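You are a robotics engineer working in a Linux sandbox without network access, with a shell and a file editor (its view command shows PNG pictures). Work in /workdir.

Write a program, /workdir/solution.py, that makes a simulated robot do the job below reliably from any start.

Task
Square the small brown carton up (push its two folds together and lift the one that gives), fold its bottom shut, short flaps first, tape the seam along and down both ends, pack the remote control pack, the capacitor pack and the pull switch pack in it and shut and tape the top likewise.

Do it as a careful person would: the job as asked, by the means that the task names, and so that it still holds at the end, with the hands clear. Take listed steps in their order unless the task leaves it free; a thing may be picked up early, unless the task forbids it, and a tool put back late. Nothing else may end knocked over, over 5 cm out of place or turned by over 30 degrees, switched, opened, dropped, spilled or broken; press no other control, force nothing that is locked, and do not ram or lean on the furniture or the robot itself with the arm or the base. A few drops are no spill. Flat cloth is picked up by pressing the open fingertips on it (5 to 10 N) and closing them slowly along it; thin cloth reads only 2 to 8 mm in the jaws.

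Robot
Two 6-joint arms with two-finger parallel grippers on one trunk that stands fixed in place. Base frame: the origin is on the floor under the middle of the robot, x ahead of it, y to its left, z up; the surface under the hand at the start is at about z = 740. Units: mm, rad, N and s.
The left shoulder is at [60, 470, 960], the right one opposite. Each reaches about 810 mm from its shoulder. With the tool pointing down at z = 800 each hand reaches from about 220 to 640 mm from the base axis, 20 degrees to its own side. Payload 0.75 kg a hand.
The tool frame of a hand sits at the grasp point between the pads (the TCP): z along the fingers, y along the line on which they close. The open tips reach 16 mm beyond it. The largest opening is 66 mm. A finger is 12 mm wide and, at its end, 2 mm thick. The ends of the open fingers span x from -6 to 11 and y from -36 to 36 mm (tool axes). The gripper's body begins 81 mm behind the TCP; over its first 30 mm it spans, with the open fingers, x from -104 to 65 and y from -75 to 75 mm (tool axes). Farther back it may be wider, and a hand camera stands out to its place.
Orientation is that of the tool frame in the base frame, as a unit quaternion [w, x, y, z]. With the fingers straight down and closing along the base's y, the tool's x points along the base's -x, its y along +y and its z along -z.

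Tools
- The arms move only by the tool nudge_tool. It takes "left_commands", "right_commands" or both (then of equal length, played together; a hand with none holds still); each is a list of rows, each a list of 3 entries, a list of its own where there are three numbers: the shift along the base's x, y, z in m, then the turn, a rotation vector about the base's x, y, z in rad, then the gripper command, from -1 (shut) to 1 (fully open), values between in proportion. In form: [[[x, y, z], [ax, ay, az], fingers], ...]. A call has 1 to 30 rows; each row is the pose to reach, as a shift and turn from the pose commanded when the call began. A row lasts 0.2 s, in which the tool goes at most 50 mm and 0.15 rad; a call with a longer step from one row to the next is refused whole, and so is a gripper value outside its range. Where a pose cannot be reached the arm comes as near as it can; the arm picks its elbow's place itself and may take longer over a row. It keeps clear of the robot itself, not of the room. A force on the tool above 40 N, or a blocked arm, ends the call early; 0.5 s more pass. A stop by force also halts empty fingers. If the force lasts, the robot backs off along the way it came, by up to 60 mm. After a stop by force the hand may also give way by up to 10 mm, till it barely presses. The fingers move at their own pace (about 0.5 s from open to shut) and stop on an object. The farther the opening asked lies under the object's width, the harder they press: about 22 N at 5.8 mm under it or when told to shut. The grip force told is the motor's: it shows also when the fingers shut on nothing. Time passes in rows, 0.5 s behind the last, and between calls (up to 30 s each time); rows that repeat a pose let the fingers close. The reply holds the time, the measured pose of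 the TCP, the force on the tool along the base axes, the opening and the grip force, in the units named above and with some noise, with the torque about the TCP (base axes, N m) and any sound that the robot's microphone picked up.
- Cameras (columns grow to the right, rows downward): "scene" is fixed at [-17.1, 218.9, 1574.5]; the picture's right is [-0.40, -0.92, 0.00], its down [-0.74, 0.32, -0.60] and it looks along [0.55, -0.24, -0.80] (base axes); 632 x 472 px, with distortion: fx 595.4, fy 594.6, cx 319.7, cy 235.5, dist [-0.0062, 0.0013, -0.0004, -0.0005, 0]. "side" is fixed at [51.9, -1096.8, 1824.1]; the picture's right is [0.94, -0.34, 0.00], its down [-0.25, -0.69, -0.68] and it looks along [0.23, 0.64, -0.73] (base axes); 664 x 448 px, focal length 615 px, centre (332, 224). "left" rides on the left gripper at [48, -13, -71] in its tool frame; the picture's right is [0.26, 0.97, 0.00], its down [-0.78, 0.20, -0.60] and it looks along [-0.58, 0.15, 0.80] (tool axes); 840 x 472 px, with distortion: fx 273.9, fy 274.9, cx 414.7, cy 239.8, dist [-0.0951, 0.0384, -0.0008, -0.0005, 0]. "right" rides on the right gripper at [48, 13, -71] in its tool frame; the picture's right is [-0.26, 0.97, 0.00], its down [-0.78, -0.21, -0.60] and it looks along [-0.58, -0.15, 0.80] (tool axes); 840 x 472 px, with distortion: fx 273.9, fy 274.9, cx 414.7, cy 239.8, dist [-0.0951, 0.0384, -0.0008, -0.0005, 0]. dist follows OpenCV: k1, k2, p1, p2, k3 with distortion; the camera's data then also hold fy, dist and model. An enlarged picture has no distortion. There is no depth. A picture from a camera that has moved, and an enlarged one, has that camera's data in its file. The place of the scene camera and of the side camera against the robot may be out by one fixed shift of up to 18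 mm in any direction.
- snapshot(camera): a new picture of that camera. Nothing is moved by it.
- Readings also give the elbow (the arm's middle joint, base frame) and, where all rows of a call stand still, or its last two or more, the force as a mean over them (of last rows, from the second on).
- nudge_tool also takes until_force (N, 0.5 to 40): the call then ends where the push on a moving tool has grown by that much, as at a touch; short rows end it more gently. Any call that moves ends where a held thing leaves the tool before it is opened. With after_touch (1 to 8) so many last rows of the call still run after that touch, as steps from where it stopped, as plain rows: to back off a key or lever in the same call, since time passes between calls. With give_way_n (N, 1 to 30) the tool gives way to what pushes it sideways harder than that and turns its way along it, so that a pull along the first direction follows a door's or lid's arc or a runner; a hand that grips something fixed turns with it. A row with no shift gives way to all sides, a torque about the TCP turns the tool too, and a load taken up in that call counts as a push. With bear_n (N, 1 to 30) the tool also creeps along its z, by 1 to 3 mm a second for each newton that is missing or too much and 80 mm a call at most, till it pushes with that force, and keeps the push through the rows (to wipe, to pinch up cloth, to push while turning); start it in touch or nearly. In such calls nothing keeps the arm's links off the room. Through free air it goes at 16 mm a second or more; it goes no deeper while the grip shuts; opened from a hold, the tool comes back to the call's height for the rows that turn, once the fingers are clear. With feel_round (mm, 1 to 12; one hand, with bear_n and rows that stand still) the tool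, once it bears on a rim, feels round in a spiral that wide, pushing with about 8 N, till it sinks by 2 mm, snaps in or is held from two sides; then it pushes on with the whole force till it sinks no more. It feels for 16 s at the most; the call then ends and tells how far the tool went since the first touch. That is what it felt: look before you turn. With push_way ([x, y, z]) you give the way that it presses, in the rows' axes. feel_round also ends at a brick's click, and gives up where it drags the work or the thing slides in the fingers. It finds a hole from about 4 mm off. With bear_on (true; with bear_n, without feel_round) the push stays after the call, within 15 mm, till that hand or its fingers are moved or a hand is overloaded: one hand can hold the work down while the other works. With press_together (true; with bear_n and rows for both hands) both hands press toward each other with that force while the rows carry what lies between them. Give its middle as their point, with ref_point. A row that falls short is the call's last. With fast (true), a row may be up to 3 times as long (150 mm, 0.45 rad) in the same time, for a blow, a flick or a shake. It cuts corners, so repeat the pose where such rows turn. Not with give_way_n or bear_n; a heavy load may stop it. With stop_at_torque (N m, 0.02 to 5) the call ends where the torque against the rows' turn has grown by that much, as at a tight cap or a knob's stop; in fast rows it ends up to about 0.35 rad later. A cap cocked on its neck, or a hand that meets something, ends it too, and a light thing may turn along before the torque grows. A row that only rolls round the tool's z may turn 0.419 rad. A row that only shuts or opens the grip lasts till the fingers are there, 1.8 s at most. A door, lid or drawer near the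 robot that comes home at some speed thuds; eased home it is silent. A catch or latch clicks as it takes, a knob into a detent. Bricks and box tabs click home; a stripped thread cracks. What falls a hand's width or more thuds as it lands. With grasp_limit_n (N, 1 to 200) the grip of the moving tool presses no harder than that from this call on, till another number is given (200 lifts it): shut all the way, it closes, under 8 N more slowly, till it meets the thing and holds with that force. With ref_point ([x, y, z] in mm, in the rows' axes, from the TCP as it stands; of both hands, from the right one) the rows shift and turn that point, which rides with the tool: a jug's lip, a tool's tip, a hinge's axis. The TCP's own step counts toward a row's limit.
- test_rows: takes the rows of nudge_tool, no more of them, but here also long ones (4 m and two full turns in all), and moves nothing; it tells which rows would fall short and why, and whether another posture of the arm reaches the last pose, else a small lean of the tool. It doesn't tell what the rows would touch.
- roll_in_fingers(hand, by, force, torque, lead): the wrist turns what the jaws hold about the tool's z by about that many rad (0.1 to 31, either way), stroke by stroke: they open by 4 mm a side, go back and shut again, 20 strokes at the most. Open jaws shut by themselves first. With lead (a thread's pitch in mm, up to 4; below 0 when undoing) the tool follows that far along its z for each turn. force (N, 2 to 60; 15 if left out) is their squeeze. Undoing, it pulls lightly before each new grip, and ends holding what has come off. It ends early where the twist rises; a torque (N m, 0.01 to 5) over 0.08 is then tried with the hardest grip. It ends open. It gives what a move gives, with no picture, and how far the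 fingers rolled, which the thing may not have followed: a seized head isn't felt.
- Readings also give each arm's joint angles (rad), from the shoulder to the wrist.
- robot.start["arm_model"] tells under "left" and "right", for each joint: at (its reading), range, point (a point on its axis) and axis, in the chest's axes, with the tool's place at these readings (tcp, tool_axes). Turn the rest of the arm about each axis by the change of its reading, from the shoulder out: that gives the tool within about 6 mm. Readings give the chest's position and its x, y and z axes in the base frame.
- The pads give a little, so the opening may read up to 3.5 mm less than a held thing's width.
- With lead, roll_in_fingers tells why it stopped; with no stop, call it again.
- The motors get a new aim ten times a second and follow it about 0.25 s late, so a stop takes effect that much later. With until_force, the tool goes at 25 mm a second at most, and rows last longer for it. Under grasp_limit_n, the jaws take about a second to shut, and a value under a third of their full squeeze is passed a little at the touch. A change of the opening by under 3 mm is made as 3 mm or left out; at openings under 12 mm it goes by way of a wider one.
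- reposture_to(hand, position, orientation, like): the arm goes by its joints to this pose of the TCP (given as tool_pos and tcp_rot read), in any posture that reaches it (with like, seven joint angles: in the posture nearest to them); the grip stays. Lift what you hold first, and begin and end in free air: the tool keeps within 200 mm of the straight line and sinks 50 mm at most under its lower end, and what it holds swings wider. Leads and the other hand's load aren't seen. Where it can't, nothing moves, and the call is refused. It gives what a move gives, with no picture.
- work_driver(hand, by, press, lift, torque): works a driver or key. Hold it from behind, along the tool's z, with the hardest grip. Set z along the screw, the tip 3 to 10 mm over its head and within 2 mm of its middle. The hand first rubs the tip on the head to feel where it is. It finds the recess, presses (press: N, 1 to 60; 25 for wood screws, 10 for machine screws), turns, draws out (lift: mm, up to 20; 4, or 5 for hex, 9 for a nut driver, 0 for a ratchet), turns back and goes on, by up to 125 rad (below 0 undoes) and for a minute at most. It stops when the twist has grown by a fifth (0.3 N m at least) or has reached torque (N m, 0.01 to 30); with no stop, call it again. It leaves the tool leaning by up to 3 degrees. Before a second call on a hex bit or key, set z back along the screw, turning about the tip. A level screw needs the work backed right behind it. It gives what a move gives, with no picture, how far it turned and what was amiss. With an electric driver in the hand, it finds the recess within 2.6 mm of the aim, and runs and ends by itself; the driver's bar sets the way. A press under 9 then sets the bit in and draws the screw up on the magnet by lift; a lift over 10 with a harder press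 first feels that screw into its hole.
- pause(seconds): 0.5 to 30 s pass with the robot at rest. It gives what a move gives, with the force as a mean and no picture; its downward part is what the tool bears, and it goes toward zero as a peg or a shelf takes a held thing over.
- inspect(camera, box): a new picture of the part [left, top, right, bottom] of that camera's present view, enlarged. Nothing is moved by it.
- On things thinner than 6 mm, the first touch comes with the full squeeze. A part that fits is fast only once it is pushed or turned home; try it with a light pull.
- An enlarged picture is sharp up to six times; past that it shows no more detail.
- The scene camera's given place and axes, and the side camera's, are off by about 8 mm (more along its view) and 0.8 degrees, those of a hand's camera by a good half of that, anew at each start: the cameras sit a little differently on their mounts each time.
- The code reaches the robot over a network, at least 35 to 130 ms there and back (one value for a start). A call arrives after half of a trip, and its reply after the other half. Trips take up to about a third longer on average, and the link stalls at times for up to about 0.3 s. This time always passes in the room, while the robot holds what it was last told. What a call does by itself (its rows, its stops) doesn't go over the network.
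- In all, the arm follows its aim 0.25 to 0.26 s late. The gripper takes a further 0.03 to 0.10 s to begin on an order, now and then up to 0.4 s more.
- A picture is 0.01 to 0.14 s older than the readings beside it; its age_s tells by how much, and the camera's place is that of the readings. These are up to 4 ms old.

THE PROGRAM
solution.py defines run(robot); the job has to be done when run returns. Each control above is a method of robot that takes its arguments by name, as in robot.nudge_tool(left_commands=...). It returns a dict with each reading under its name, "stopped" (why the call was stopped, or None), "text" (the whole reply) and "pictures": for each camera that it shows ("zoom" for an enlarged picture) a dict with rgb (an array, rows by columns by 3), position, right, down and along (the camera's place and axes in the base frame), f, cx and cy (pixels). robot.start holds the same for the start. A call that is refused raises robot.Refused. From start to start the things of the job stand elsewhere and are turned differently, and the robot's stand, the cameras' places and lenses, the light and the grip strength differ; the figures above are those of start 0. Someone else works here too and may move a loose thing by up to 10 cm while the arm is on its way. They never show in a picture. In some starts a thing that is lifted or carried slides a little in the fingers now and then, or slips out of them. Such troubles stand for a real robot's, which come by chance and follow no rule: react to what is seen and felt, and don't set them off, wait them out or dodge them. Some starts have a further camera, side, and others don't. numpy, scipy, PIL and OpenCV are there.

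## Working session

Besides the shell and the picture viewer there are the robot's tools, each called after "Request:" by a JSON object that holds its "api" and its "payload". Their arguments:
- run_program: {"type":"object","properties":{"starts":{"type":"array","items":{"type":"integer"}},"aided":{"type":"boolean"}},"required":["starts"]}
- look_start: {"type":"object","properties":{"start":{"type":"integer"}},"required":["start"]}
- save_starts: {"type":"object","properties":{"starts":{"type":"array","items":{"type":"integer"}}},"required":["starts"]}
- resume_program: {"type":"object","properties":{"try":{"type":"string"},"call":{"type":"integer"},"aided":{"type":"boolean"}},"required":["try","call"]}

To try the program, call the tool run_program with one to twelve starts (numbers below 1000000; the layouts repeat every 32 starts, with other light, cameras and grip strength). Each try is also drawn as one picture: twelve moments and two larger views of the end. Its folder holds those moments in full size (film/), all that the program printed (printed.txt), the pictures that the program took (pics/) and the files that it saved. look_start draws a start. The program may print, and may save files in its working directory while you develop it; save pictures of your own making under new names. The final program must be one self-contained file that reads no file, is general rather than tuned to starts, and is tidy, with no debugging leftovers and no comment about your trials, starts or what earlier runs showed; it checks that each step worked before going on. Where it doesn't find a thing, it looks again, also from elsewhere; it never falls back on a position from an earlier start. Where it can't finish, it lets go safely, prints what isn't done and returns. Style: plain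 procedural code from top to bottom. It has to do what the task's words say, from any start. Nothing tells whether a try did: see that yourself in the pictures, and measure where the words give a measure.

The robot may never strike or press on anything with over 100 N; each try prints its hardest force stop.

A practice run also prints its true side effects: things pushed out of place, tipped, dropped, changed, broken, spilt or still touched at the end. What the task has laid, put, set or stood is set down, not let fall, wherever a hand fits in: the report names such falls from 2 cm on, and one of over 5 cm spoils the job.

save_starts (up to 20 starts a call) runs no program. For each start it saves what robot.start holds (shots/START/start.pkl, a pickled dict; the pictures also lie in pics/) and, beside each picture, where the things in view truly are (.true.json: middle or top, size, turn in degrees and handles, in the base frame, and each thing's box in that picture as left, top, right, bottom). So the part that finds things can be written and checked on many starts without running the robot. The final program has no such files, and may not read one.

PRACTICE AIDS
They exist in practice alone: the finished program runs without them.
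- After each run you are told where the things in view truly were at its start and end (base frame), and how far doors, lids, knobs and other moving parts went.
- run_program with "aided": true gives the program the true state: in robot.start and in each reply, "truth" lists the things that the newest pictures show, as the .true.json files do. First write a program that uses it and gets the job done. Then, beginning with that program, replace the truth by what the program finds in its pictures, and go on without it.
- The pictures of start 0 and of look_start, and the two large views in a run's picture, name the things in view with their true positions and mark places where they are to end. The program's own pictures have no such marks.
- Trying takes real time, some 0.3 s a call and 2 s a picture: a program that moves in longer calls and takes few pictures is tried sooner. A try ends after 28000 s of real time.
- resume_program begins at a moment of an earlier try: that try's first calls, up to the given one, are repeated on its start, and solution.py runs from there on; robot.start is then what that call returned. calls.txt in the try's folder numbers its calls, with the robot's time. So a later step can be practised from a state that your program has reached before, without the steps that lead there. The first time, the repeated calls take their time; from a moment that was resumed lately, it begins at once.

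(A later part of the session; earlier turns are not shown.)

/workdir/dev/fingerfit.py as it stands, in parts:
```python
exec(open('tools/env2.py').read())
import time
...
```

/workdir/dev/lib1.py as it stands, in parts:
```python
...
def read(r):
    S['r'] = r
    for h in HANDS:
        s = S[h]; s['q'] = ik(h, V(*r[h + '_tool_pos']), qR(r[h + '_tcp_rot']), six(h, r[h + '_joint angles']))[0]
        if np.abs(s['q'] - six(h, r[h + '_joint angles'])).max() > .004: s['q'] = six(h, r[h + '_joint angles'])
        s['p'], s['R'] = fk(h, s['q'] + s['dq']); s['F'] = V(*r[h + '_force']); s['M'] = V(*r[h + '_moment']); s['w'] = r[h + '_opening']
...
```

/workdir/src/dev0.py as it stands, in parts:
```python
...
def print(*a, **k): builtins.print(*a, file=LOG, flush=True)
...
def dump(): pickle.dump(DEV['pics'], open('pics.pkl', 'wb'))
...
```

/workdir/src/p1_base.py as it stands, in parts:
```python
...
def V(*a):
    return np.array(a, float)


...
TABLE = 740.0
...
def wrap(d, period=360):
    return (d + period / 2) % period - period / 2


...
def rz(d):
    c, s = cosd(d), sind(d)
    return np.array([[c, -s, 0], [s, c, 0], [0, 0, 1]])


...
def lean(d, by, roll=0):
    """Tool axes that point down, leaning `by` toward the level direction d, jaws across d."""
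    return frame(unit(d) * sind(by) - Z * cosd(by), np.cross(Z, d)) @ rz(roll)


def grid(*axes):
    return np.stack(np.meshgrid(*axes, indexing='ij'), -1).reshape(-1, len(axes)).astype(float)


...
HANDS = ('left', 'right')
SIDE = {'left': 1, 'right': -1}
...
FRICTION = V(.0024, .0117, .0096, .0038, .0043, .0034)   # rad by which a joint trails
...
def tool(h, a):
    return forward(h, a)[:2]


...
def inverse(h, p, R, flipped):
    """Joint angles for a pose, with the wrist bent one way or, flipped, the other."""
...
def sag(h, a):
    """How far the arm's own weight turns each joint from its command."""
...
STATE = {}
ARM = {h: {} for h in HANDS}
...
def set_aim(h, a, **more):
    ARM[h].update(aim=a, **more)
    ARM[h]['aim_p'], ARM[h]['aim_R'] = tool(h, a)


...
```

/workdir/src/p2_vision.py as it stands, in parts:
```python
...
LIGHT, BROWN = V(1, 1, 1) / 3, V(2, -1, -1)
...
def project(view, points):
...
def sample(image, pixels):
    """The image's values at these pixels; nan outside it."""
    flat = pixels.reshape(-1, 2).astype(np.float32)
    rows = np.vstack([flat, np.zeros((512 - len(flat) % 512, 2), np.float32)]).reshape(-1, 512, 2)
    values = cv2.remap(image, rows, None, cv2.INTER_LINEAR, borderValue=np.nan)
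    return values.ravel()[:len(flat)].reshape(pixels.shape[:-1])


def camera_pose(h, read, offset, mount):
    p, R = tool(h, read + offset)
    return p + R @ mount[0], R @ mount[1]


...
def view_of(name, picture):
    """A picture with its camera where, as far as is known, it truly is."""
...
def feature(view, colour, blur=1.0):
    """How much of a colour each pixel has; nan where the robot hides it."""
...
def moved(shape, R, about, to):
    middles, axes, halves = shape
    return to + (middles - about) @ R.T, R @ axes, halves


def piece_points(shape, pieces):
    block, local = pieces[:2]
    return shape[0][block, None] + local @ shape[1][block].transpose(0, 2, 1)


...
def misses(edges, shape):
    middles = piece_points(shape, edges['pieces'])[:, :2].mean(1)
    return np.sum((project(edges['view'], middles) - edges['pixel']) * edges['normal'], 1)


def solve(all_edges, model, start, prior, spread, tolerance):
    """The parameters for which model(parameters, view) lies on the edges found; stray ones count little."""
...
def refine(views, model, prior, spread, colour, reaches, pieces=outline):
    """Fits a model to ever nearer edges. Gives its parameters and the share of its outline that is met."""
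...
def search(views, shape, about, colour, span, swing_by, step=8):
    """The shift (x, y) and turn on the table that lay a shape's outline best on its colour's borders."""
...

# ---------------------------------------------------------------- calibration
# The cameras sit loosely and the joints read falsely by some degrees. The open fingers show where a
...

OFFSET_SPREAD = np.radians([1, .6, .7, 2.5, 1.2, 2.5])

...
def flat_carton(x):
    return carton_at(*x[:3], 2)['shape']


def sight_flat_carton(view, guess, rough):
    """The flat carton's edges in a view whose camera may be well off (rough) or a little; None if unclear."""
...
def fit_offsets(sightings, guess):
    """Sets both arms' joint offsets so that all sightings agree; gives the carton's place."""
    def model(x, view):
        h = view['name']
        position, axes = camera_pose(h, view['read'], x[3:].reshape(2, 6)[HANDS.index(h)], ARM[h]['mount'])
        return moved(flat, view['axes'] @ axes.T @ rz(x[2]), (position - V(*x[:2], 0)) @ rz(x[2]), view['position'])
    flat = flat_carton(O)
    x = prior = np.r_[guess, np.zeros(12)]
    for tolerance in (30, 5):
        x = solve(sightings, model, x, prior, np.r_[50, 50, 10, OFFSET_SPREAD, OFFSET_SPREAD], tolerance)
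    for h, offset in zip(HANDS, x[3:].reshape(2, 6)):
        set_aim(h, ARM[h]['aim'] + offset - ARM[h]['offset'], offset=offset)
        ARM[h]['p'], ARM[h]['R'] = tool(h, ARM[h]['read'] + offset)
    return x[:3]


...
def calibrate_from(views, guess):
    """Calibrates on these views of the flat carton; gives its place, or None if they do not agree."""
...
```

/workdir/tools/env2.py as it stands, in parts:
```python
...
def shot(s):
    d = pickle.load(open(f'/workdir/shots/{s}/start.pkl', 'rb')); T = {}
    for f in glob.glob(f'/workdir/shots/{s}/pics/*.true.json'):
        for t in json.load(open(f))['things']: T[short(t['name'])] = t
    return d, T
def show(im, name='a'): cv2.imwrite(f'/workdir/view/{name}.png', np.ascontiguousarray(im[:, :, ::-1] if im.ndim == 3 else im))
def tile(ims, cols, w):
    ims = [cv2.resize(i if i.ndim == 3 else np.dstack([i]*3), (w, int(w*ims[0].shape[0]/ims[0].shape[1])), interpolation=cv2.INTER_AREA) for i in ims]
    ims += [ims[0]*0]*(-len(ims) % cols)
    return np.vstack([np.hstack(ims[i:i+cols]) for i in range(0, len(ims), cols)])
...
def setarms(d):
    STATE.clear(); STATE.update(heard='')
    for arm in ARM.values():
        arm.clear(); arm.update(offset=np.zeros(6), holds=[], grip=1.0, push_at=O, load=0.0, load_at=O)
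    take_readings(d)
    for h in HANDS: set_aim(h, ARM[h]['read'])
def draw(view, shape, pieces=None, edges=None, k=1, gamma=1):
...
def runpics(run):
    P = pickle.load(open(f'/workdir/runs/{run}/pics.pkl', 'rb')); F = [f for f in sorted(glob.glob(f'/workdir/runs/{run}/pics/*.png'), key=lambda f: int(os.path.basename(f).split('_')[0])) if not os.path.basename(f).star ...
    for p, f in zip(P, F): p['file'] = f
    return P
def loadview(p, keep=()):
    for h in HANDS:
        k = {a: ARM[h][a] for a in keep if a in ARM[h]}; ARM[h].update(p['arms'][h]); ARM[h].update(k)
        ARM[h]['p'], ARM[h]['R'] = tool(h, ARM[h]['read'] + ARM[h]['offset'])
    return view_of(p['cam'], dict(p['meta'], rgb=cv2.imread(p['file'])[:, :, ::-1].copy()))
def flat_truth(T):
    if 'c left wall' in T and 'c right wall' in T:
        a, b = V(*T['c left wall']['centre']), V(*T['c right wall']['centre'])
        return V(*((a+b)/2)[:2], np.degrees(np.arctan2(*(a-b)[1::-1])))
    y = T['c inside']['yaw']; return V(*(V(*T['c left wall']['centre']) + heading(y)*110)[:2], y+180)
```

View /workdir/view/a.png

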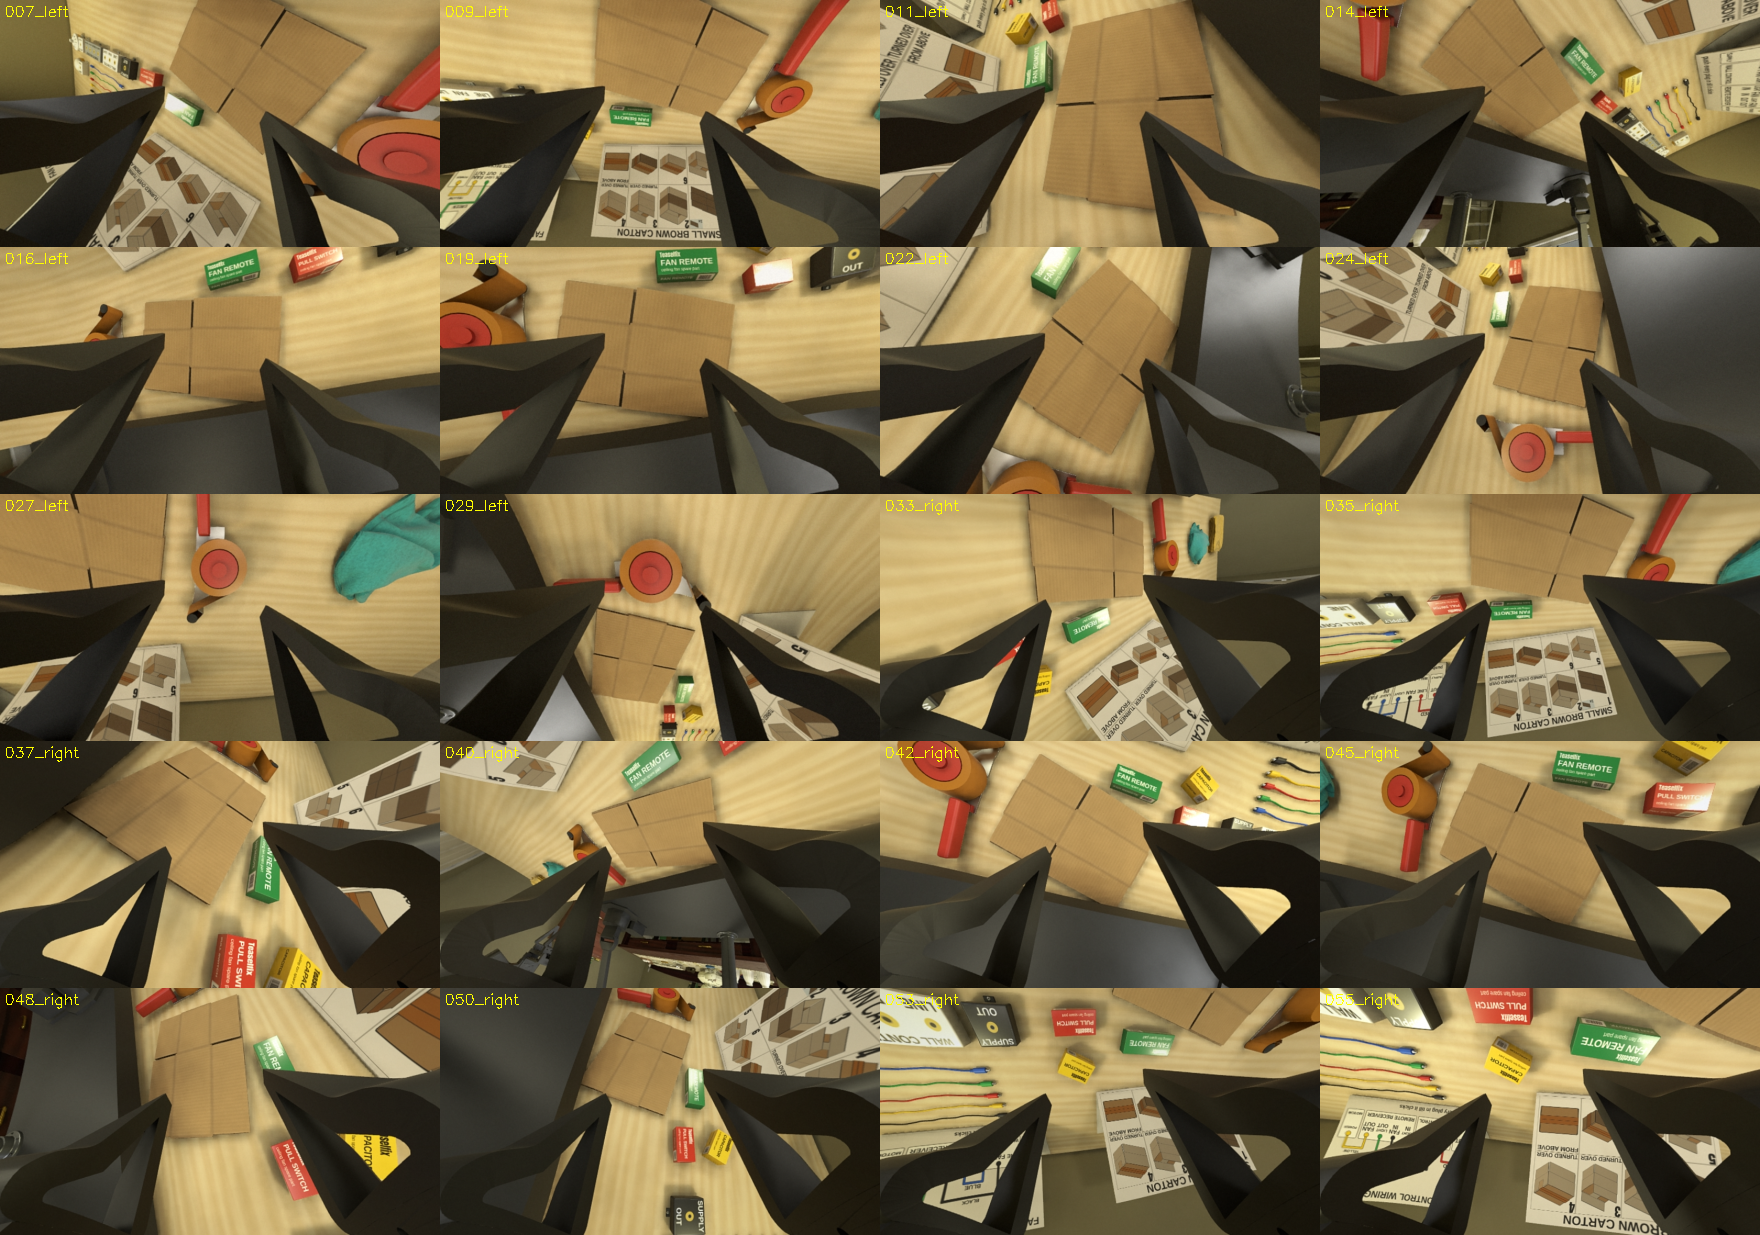

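```bash
cd /workdir
cat > /tmp/b.py <<'E'
exec(open('tools/env2.py').read())
D=[]
for run,s in [('066',s) for s in (0,6,11,14,19,23)]+[('065',s) for s in (3,17,24)]:
    d,T=shot(s); setarms(d); tr=flat_truth(T)
    st={h:view_of(h,d['pictures'][h]) for h in HANDS}
    P=[p for p in runpics(f'{run}_start{s}') if p['cam'] in HANDS]
    vs=[loadview(p,('mount','told_mount','offset','holds')) for p in P]
    if run=='065':
        fm=fit_mount
        for h in HANDS: fm(h,[st[h]])
        fit_mount=lambda *a:None
    for h in HANDS: set_aim(h,ARM[h]['read'])
    g=calibrate_from(vs,tr)
    if run=='065': fit_mount=fm
    S=[]
    for v,p in zip(vs,P):
        e=sight_flat_carton(v,g,False)
        if e: v.pop('rgb'); v.pop('hidden'); e['trail']=p['arms'][v['name']]['trail']; S.append(e)
    D.append(dict(s=s,tr=tr,g=g,S=S,mount={h:ARM[h]['mount'] for h in HANDS},off=np.r_[ARM['left']['offset'],ARM['right']['offset']]))
    print(s,g-tr,len(S),[f1 for f1 in np.round([np.abs(misses(e,flat_carton(g))).mean() for e in S],1).tolist()])
pickle.dump(D,open('dev/calib.pkl','wb'))
E
python3 /tmp/b.py
cat > /tmp/c.py <<'E'
exec(open('tools/env2.py').read())
D=pickle.load(open('dev/calib.pkl','rb')); flat=flat_carton(O)
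for d in D:
    for e in d['S']:
        v=e['view']; e['P']=piece_points(flat,e['pieces'])[:,:2].mean(1); e['sag']=sag(v['name'],v['read'])
def res(d,x,gl):
    out=[]
    for e in d['S']:
        v=e['view']; h=v['name']; o=x[3:].reshape(2,6)[HANDS.index(h)]+gl[:6]*e['sag']+np.radians(gl[6:12])*np.tanh(e['sag']/.001)+np.radians(gl[12:18])*e['trail']/FRICTION
        p,A=camera_pose(h,v['read'],o,d['mount'][h]); P=e['P']*V(1+gl[18]/127,1+gl[19]/185,1)+Z*gl[20]
        m=np.sum((project(dict(v,position=p,axes=A),P@rz(x[2]).T+V(*x[:2],0))-e['pixel'])*e['normal'],1); out.append(e['weight']*m/(1+m*m/4)**.4)
    return np.concatenate(out)
for name,gs in (('none',np.zeros(21)+1e-6),('size',np.r_[np.zeros(18)+1e-6,2,2,2]),('sag',np.r_[np.ones(6),np.zeros(12)+1e-6,2,2,2]),('all',np.r_[np.ones(6),np.ones(12)*.5,2,2,2])):
    gl=np.zeros(21); xs=[np.r_[d['tr'],d['off']] for d in D]; sp=np.r_[.4,.4,.15,OFFSET_SPREAD,OFFSET_SPREAD]
    for it in range(4):
        H=np.diag(1/gs**2); b=-gl/gs**2; keep=[]; rr=[]
        for d,x in zip(D,xs):
            f=lambda x,g: res(d,x,g)/2; r0=f(x,gl); rr+=list(r0*2)
            Jx=np.array([(f(x+k*1e-5,gl)-r0)/1e-5 for k in np.eye(15)]).T; Jg=np.array([(f(x,gl+k*1e-4)-r0)/1e-4 if gs@k>1e-5 else r0*0 for k in np.eye(21)]).T
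            A=np.linalg.inv(Jx.T@Jx+np.diag(1/sp**2)); bx=-Jx.T@r0-(x-np.r_[d['tr'],np.zeros(12)])/sp**2; B=Jx.T@Jg
            H+=Jg.T@Jg-B.T@A@B; b+=-Jg.T@r0-B.T@A@bx; keep.append((A,B,bx))
        dg=np.linalg.solve(H,b); gl=gl+dg
        for k,(A,B,bx) in enumerate(keep): xs[k]+=A@(bx-B@dg)
    o=np.degrees(np.array(xs)[:,3:]).reshape(-1,6)
    print(name,'rms %.3f'%np.sqrt(np.mean(np.square(rr))),gl[:6],gl[6:12],gl[12:18],gl[18:],'\n   mean',o.mean(0),'sd',o.std(0))
E
time python3 /tmp/c.py
```

```text
0 [ 2.77 -2.66 -0.25] 19 [0.6, 0.7, 0.8, 0.6, 0.8, 0.7, 0.6, 0.8, 0.8, 0.4, 0.7, 0.8, 0.9, 0.7, 0.7, 0.7, 0.6, 0.6, 1.1]
6 [-1.32 -2.79  1.02] 16 [0.6, 0.9, 0.7, 1.3, 0.7, 0.7, 0.9, 1.1, 1.5, 1.0, 1.8, 0.9, 1.0, 0.6, 0.7, 0.7]
11 [ 2.68 -0.5  -0.08] 19 [1.0, 0.9, 0.8, 0.9, 0.9, 0.8, 0.6, 0.8, 0.9, 1.3, 0.5, 1.3, 0.6, 1.1, 0.9, 0.6, 0.5, 0.7, 1.4]
14 [1.2  1.22 0.48] 19 [0.8, 0.9, 0.7, 1.2, 0.7, 0.7, 0.9, 0.6, 0.6, 0.7, 0.7, 0.5, 0.9, 1.1, 1.1, 0.6, 0.7, 0.7, 0.7]
19 [ 5.36  3.09 -0.15] 20 [0.5, 0.5, 0.6, 0.9, 0.7, 0.6, 0.7, 0.7, 0.8, 0.5, 0.9, 0.9, 0.6, 1.1, 1.0, 0.9, 0.7, 0.6, 0.6, 1.0]
23 [1.51 0.61 0.46] 20 [0.5, 0.9, 0.6, 0.8, 0.7, 0.5, 0.6, 0.5, 0.8, 0.7, 0.8, 0.9, 0.6, 0.8, 0.5, 0.5, 1.0, 0.8, 0.5, 0.6]
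3 [-0.07  0.88  0.28] 18 [0.6, 1.1, 0.6, 0.8, 0.7, 0.7, 0.6, 1.0, 0.4, 1.3, 2.8, 1.1, 1.7, 1.2, 0.9, 0.7, 1.2, 0.9]
17 [0.85 1.52 0.96] 18 [0.5, 0.8, 0.8, 0.9, 0.5, 0.5, 0.6, 0.7, 0.7, 0.9, 0.9, 0.8, 0.8, 0.7, 0.9, 0.7, 1.4, 0.7]
24 [ 1.04  0.63 -1.12] 18 [1.2, 1.6, 0.7, 0.9, 0.9, 0.8, 0.9, 2.1, 0.8, 1.0, 0.8, 0.8, 0.6, 0.8, 0.7, 0.9, 0.8, 0.7]
none rms 0.624 [0. 0. 0. 0. 0. 0.] [0. 0. 0. 0. 0. 0.] [0. 0. 0. 0. 0. 0.] [0. 0. 0.] 
   mean [ 0.09 -0.15  0.16 -0.08 -0.12 -1.03] sd [0.78 0.25 0.34 1.92 0.91 1.84]
size rms 0.621 [0. 0. 0. 0. 0. 0.] [0. 0. 0. 0. 0. 0.] [0. 0. 0. 0. 0. 0.] [-0.1  -0.48  0.34] 
   mean [ 0.09 -0.15  0.15 -0.08 -0.12 -1.03] sd [0.78 0.25 0.33 1.92 0.91 1.83]
sag rms 0.608 [ 0.   -0.13 -0.27  0.4   0.52  0.  ] [0. 0. 0. 0. 0. 0.] [0. 0. 0. 0. 0. 0.] [ 0.18 -0.11 -1.09] 
   mean [ 0.09  0.    0.27 -0.07 -0.1  -1.04] sd [0.78 0.25 0.34 1.92 0.91 1.84]
all rms 0.603 [ 0.    0.02 -0.34  0.74 -0.21  0.  ] [ 0.   -0.2   0.25 -0.08  0.13  0.  ] [-0.   -0.01  0.01  0.03 -0.01 -0.01] [ 0.13 -0.2  -0.69] 
   mean [ 0.09  0.01  0.08 -0.07 -0.1  -1.02] sd [0.78 0.25 0.34 1.92 0.92 1.82]
real	0m8.120s
user	0m8.245s
sys	0m0.032s
```

```bash
cd /workdir; cat > /tmp/d.py <<'E'
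exec(open('/tmp/c.py').read().split('for name,gs')[0])
def fit(d,sp,tol):
    pr=np.r_[d['tr'],np.zeros(12)]
    return least_squares(lambda x:np.r_[res(d,x,np.zeros(21))/tol,(x-pr)/sp],np.r_[d['tr'],d['off']],x_scale=np.r_[1,1,1,OFFSET_SPREAD,OFFSET_SPREAD]).x
W=[(h,inverse(h,p,R,f)) for h,s in SIDE.items() for p,R,f in ((V(360,s*190,756),lean(-Y*s,20),False),(V(360,s*130,830),lean(-Y*s,84),True),(V(380,s*60,900),lean(-Y*s,40),False),(V(560,s*200,770),lean(-Y*s,25),False))]
new=np.radians([.8,.3,.4,2,1,2])
ref=[fit(d,np.r_[.4,.4,.15,new,new],1.5) for d in D]
for sp,tol in ((OFFSET_SPREAD,5),(new,5),(new,2),(new,1)):
    E=[];C=[]
    for d,r in zip(D,ref):
        x=fit(d,np.r_[50,50,10,sp,sp],tol); C.append(x[:3]-d['tr'])
        # tool error relative to the carton
        for h,a in W:
            i=3+6*HANDS.index(h); f=lambda x:(tool(h,a+x[i:i+6])[0]-V(*x[:2],0))@rz(x[2]); E.append(f(x)-f(r))
    print(tol,'carton rms',np.sqrt(np.mean(np.square(C),0)),'tool rel rms',np.sqrt(np.mean(np.square(E),0)),'max',np.abs(E).max(0))
E
time python3 /tmp/d.py
```

```text
5 carton rms [2.44 1.88 0.62] tool rel rms [1.01 1.38 0.34] max [3.62 3.34 1.21]
5 carton rms [2.36 1.85 0.63] tool rel rms [1.05 1.51 0.61] max [3.86 4.19 1.4 ]
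2 carton rms [2.55 1.87 0.63] tool rel rms [1.03 1.37 0.28] max [3.63 3.17 1.18]
1 carton rms [2.61 1.9  0.63] tool rel rms [1.04 1.35 0.31] max [3.73 3.44 1.11]
real	0m23.303s
user	0m46.010s
sys	0m0.056s
```

```bash
cd /workdir; python3 - <<'E'
s=open('src/p2_vision.py').read()
s=s.replace("np.radians([1, .6, .7, 2.5, 1.2, 2.5])","np.radians([.8, .4, .5, 2, 1, 2])").replace("for tolerance in (30, 5):","for tolerance in (30, 3):")
j=s.index("# ---------------------------------------------------------------- calibration")
s=s[:j]+'''# ---------------------------------------------------------------- the packs, the tape gun and the table
# The gun's axes: along its handle to the nose, to the side that the roll is on, along the roll's axle.

GUN = 'tape gun'
PACKS = {'remote control pack': V(125, 50, 30), 'capacitor pack': V(75, 52, 38), 'pull switch pack': V(85, 46, 34)}
COLOURS = {'remote control pack': V(-.6, .5, .1), 'capacitor pack': V(.1, .4, -.5), 'pull switch pack': V(.4, -.5, .1),
           GUN: V(.6, -.35, -.25)}
GUN_MIDDLE = 29.0    # over the table, when it lies


def blocks(*parts):
    """A shape from (middle, turn about z, half sizes) of each block."""
    middles, turns, halves = zip(*parts)
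    return np.array(middles, float), np.array([rz(by) for by in turns]), np.array(halves, float)


GUN_HANDLE = ((-89, -11.5, 0), 0, (65, 10, 15))
GUN_SHAPE = blocks(GUN_HANDLE, *[((34, 14, 0), by, (53.3, 14.3, 24)) for by in range(0, 180, 30)])
GUN_BULK = blocks(GUN_HANDLE, ((32, 14, 0), 0, (56, 56, 29)), ((110, -32, 0), 0, (44, 30, 29)))


def thing_at(name, place, gun=GUN_SHAPE):
    """The shape of a pack or of the gun that lies on the table at (x, y, yaw)."""
    shape, height = (gun, GUN_MIDDLE) if name == GUN else (blocks((O, 0, PACKS[name] / 2)), PACKS[name][2] / 2)
    return moved(shape, rz(place[2]), O, V(*place[:2], TABLE + height))


def fit_thing(name, views, guess, span, swing_by):
    """Where a thing lies, sought that far round a guess; None if the views do not show it."""
    place = V(*guess)
    for step, span, swing_by in ((10, span, swing_by), (4, 14, 14)):
        place += search(views, thing_at(name, place), V(*place[:2], TABLE), COLOURS[name], span, swing_by, step)
    place, met, all_edges = refine(views, lambda x, view: thing_at(name, x), place, V(5, 5, 5), COLOURS[name], (5, 3))
    STATE['met'] = met
    return place if met > .5 else None


def table_edge(views):
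    """The x at which the table begins, before the robot."""
    xs = np.arange(120, 330, 3)
    points = grid(xs, (-150, 0, 150), [TABLE])
    light = np.array([sample(feature(view, LIGHT), project(view, points)).reshape(len(xs), -1) for view in views])
    return xs[1 + np.nansum(np.tanh(light[:, 2:] - light[:, :-2]), 0).argmax(0)].max()


'''+s[j:]
open('src/p2_vision.py','w').write(s)
E
cat > /tmp/e.py <<'E'
exec(open('tools/env2.py').read())
import time
ims=[]
for D in pickle.load(open('dev/calib.pkl','rb'))[:6]:
    s=D['s']; d,T=shot(s); setarms(d)
    for k,h in enumerate(HANDS): view_of(h,d['pictures'][h]); ARM[h].update(mount=D['mount'][h],offset=D['off'][6*k:6*k+6])
    P=runpics(f'066_start{s}'); vs=[loadview(p,('mount','told_mount','offset','holds')) for p in P]
    L=[v for v in vs if v['name']=='left']; R=[v for v in vs if v['name']=='right']
    print(s,'gauge',D['g']-D['tr'],'edge',table_edge([L[-3],R[-3]]),table_edge(vs))
    for n in (GUN,*PACKS):
        t0=time.time(); t=T['red tape gun' if n==GUN else n]; V2=[L[-3],L[-2]] if n==GUN else R[-2:]
        x=fit_thing(n,V2,(400,350,10) if n==GUN else (550,-150,90),*((180,40) if n==GUN else (260,90)))
        print('   ',n[:6],None if x is None else np.r_[x[:2]-t['centre'][:2],wrap(x[2]-t['yaw'],180)],'met %.2f t %.1f'%(STATE['met'],time.time()-t0))
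        if s in(0,19):
            x=x if x is not None else V(*t['centre'][:2],t['yaw'])
            for v in V2:
                c=project(v,V(*x[:2],760)).astype(int); c=np.clip(c,90,(750,382)); ims.append(draw(v,thing_at(n,x),None,None,2)[2*c[1]-180:2*c[1]+180,2*c[0]-180:2*c[0]+180])
show(tile(ims,6,300))
E
time python3 /tmp/e.py
```

```text
0 gauge [ 2.77 -2.66 -0.25] edge 243 243
    tape g [ 7.89 -7.05  0.53] met 0.77 t 0.4
    remote [ 0.48 -3.39 -1.02] met 0.78 t 0.2
    capaci [ 4.64 -4.65  4.56] met 0.75 t 0.1
    pull s [ 0.95 -2.76 -0.91] met 0.75 t 0.1
6 gauge [-1.32 -2.79  1.02] edge 162 162
    tape g [-2.4  -5.31  2.18] met 0.69 t 0.3
    remote None met 0.48 t 0.1
    capaci [-1.47 -2.13  0.31] met 0.84 t 0.1
    pull s [-0.95 -2.84  0.15] met 0.77 t 0.1
11 gauge [ 2.68 -0.5  -0.08] edge 240 240
    tape g [ 4.21 -5.07  0.98] met 0.78 t 0.3
    remote None met 0.21 t 0.2
    capaci [ 2.63 -3.38 -0.81] met 0.78 t 0.1
    pull s [ 1.81 -2.85 -0.54] met 0.69 t 0.1
14 gauge [1.2  1.22 0.48] edge 165 165
    tape g [ 2.37 -4.76  1.08] met 0.72 t 0.3
    remote None met 0.50 t 0.2
    capaci [ 0.84  0.78 -0.34] met 0.84 t 0.1
    pull s [ 0.79  1.26 -0.21] met 0.71 t 0.1
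19 gauge [ 5.36  3.09 -0.15] edge 246 243
    tape g [ 3.98 -2.42  0.6 ] met 0.60 t 0.3
    remote [ 5.03  5.18 -1.9 ] met 0.66 t 0.1
    capaci [ 4.47  2.74 -0.1 ] met 0.76 t 0.1
    pull s [ 4.78  3.32 -1.47] met 0.66 t 0.1
23 gauge [1.51 0.61 0.46] edge 192 192
    tape g [ 1.15 -4.98  0.79] met 0.83 t 0.3
    remote [3.   1.4  0.23] met 0.70 t 0.2
    capaci [5.48 0.27 3.51] met 0.81 t 0.1
    pull s [ 4.2   0.22 -0.26] met 0.52 t 0.1
real	0m7.497s
user	0m7.330s
sys	0m0.315s
```

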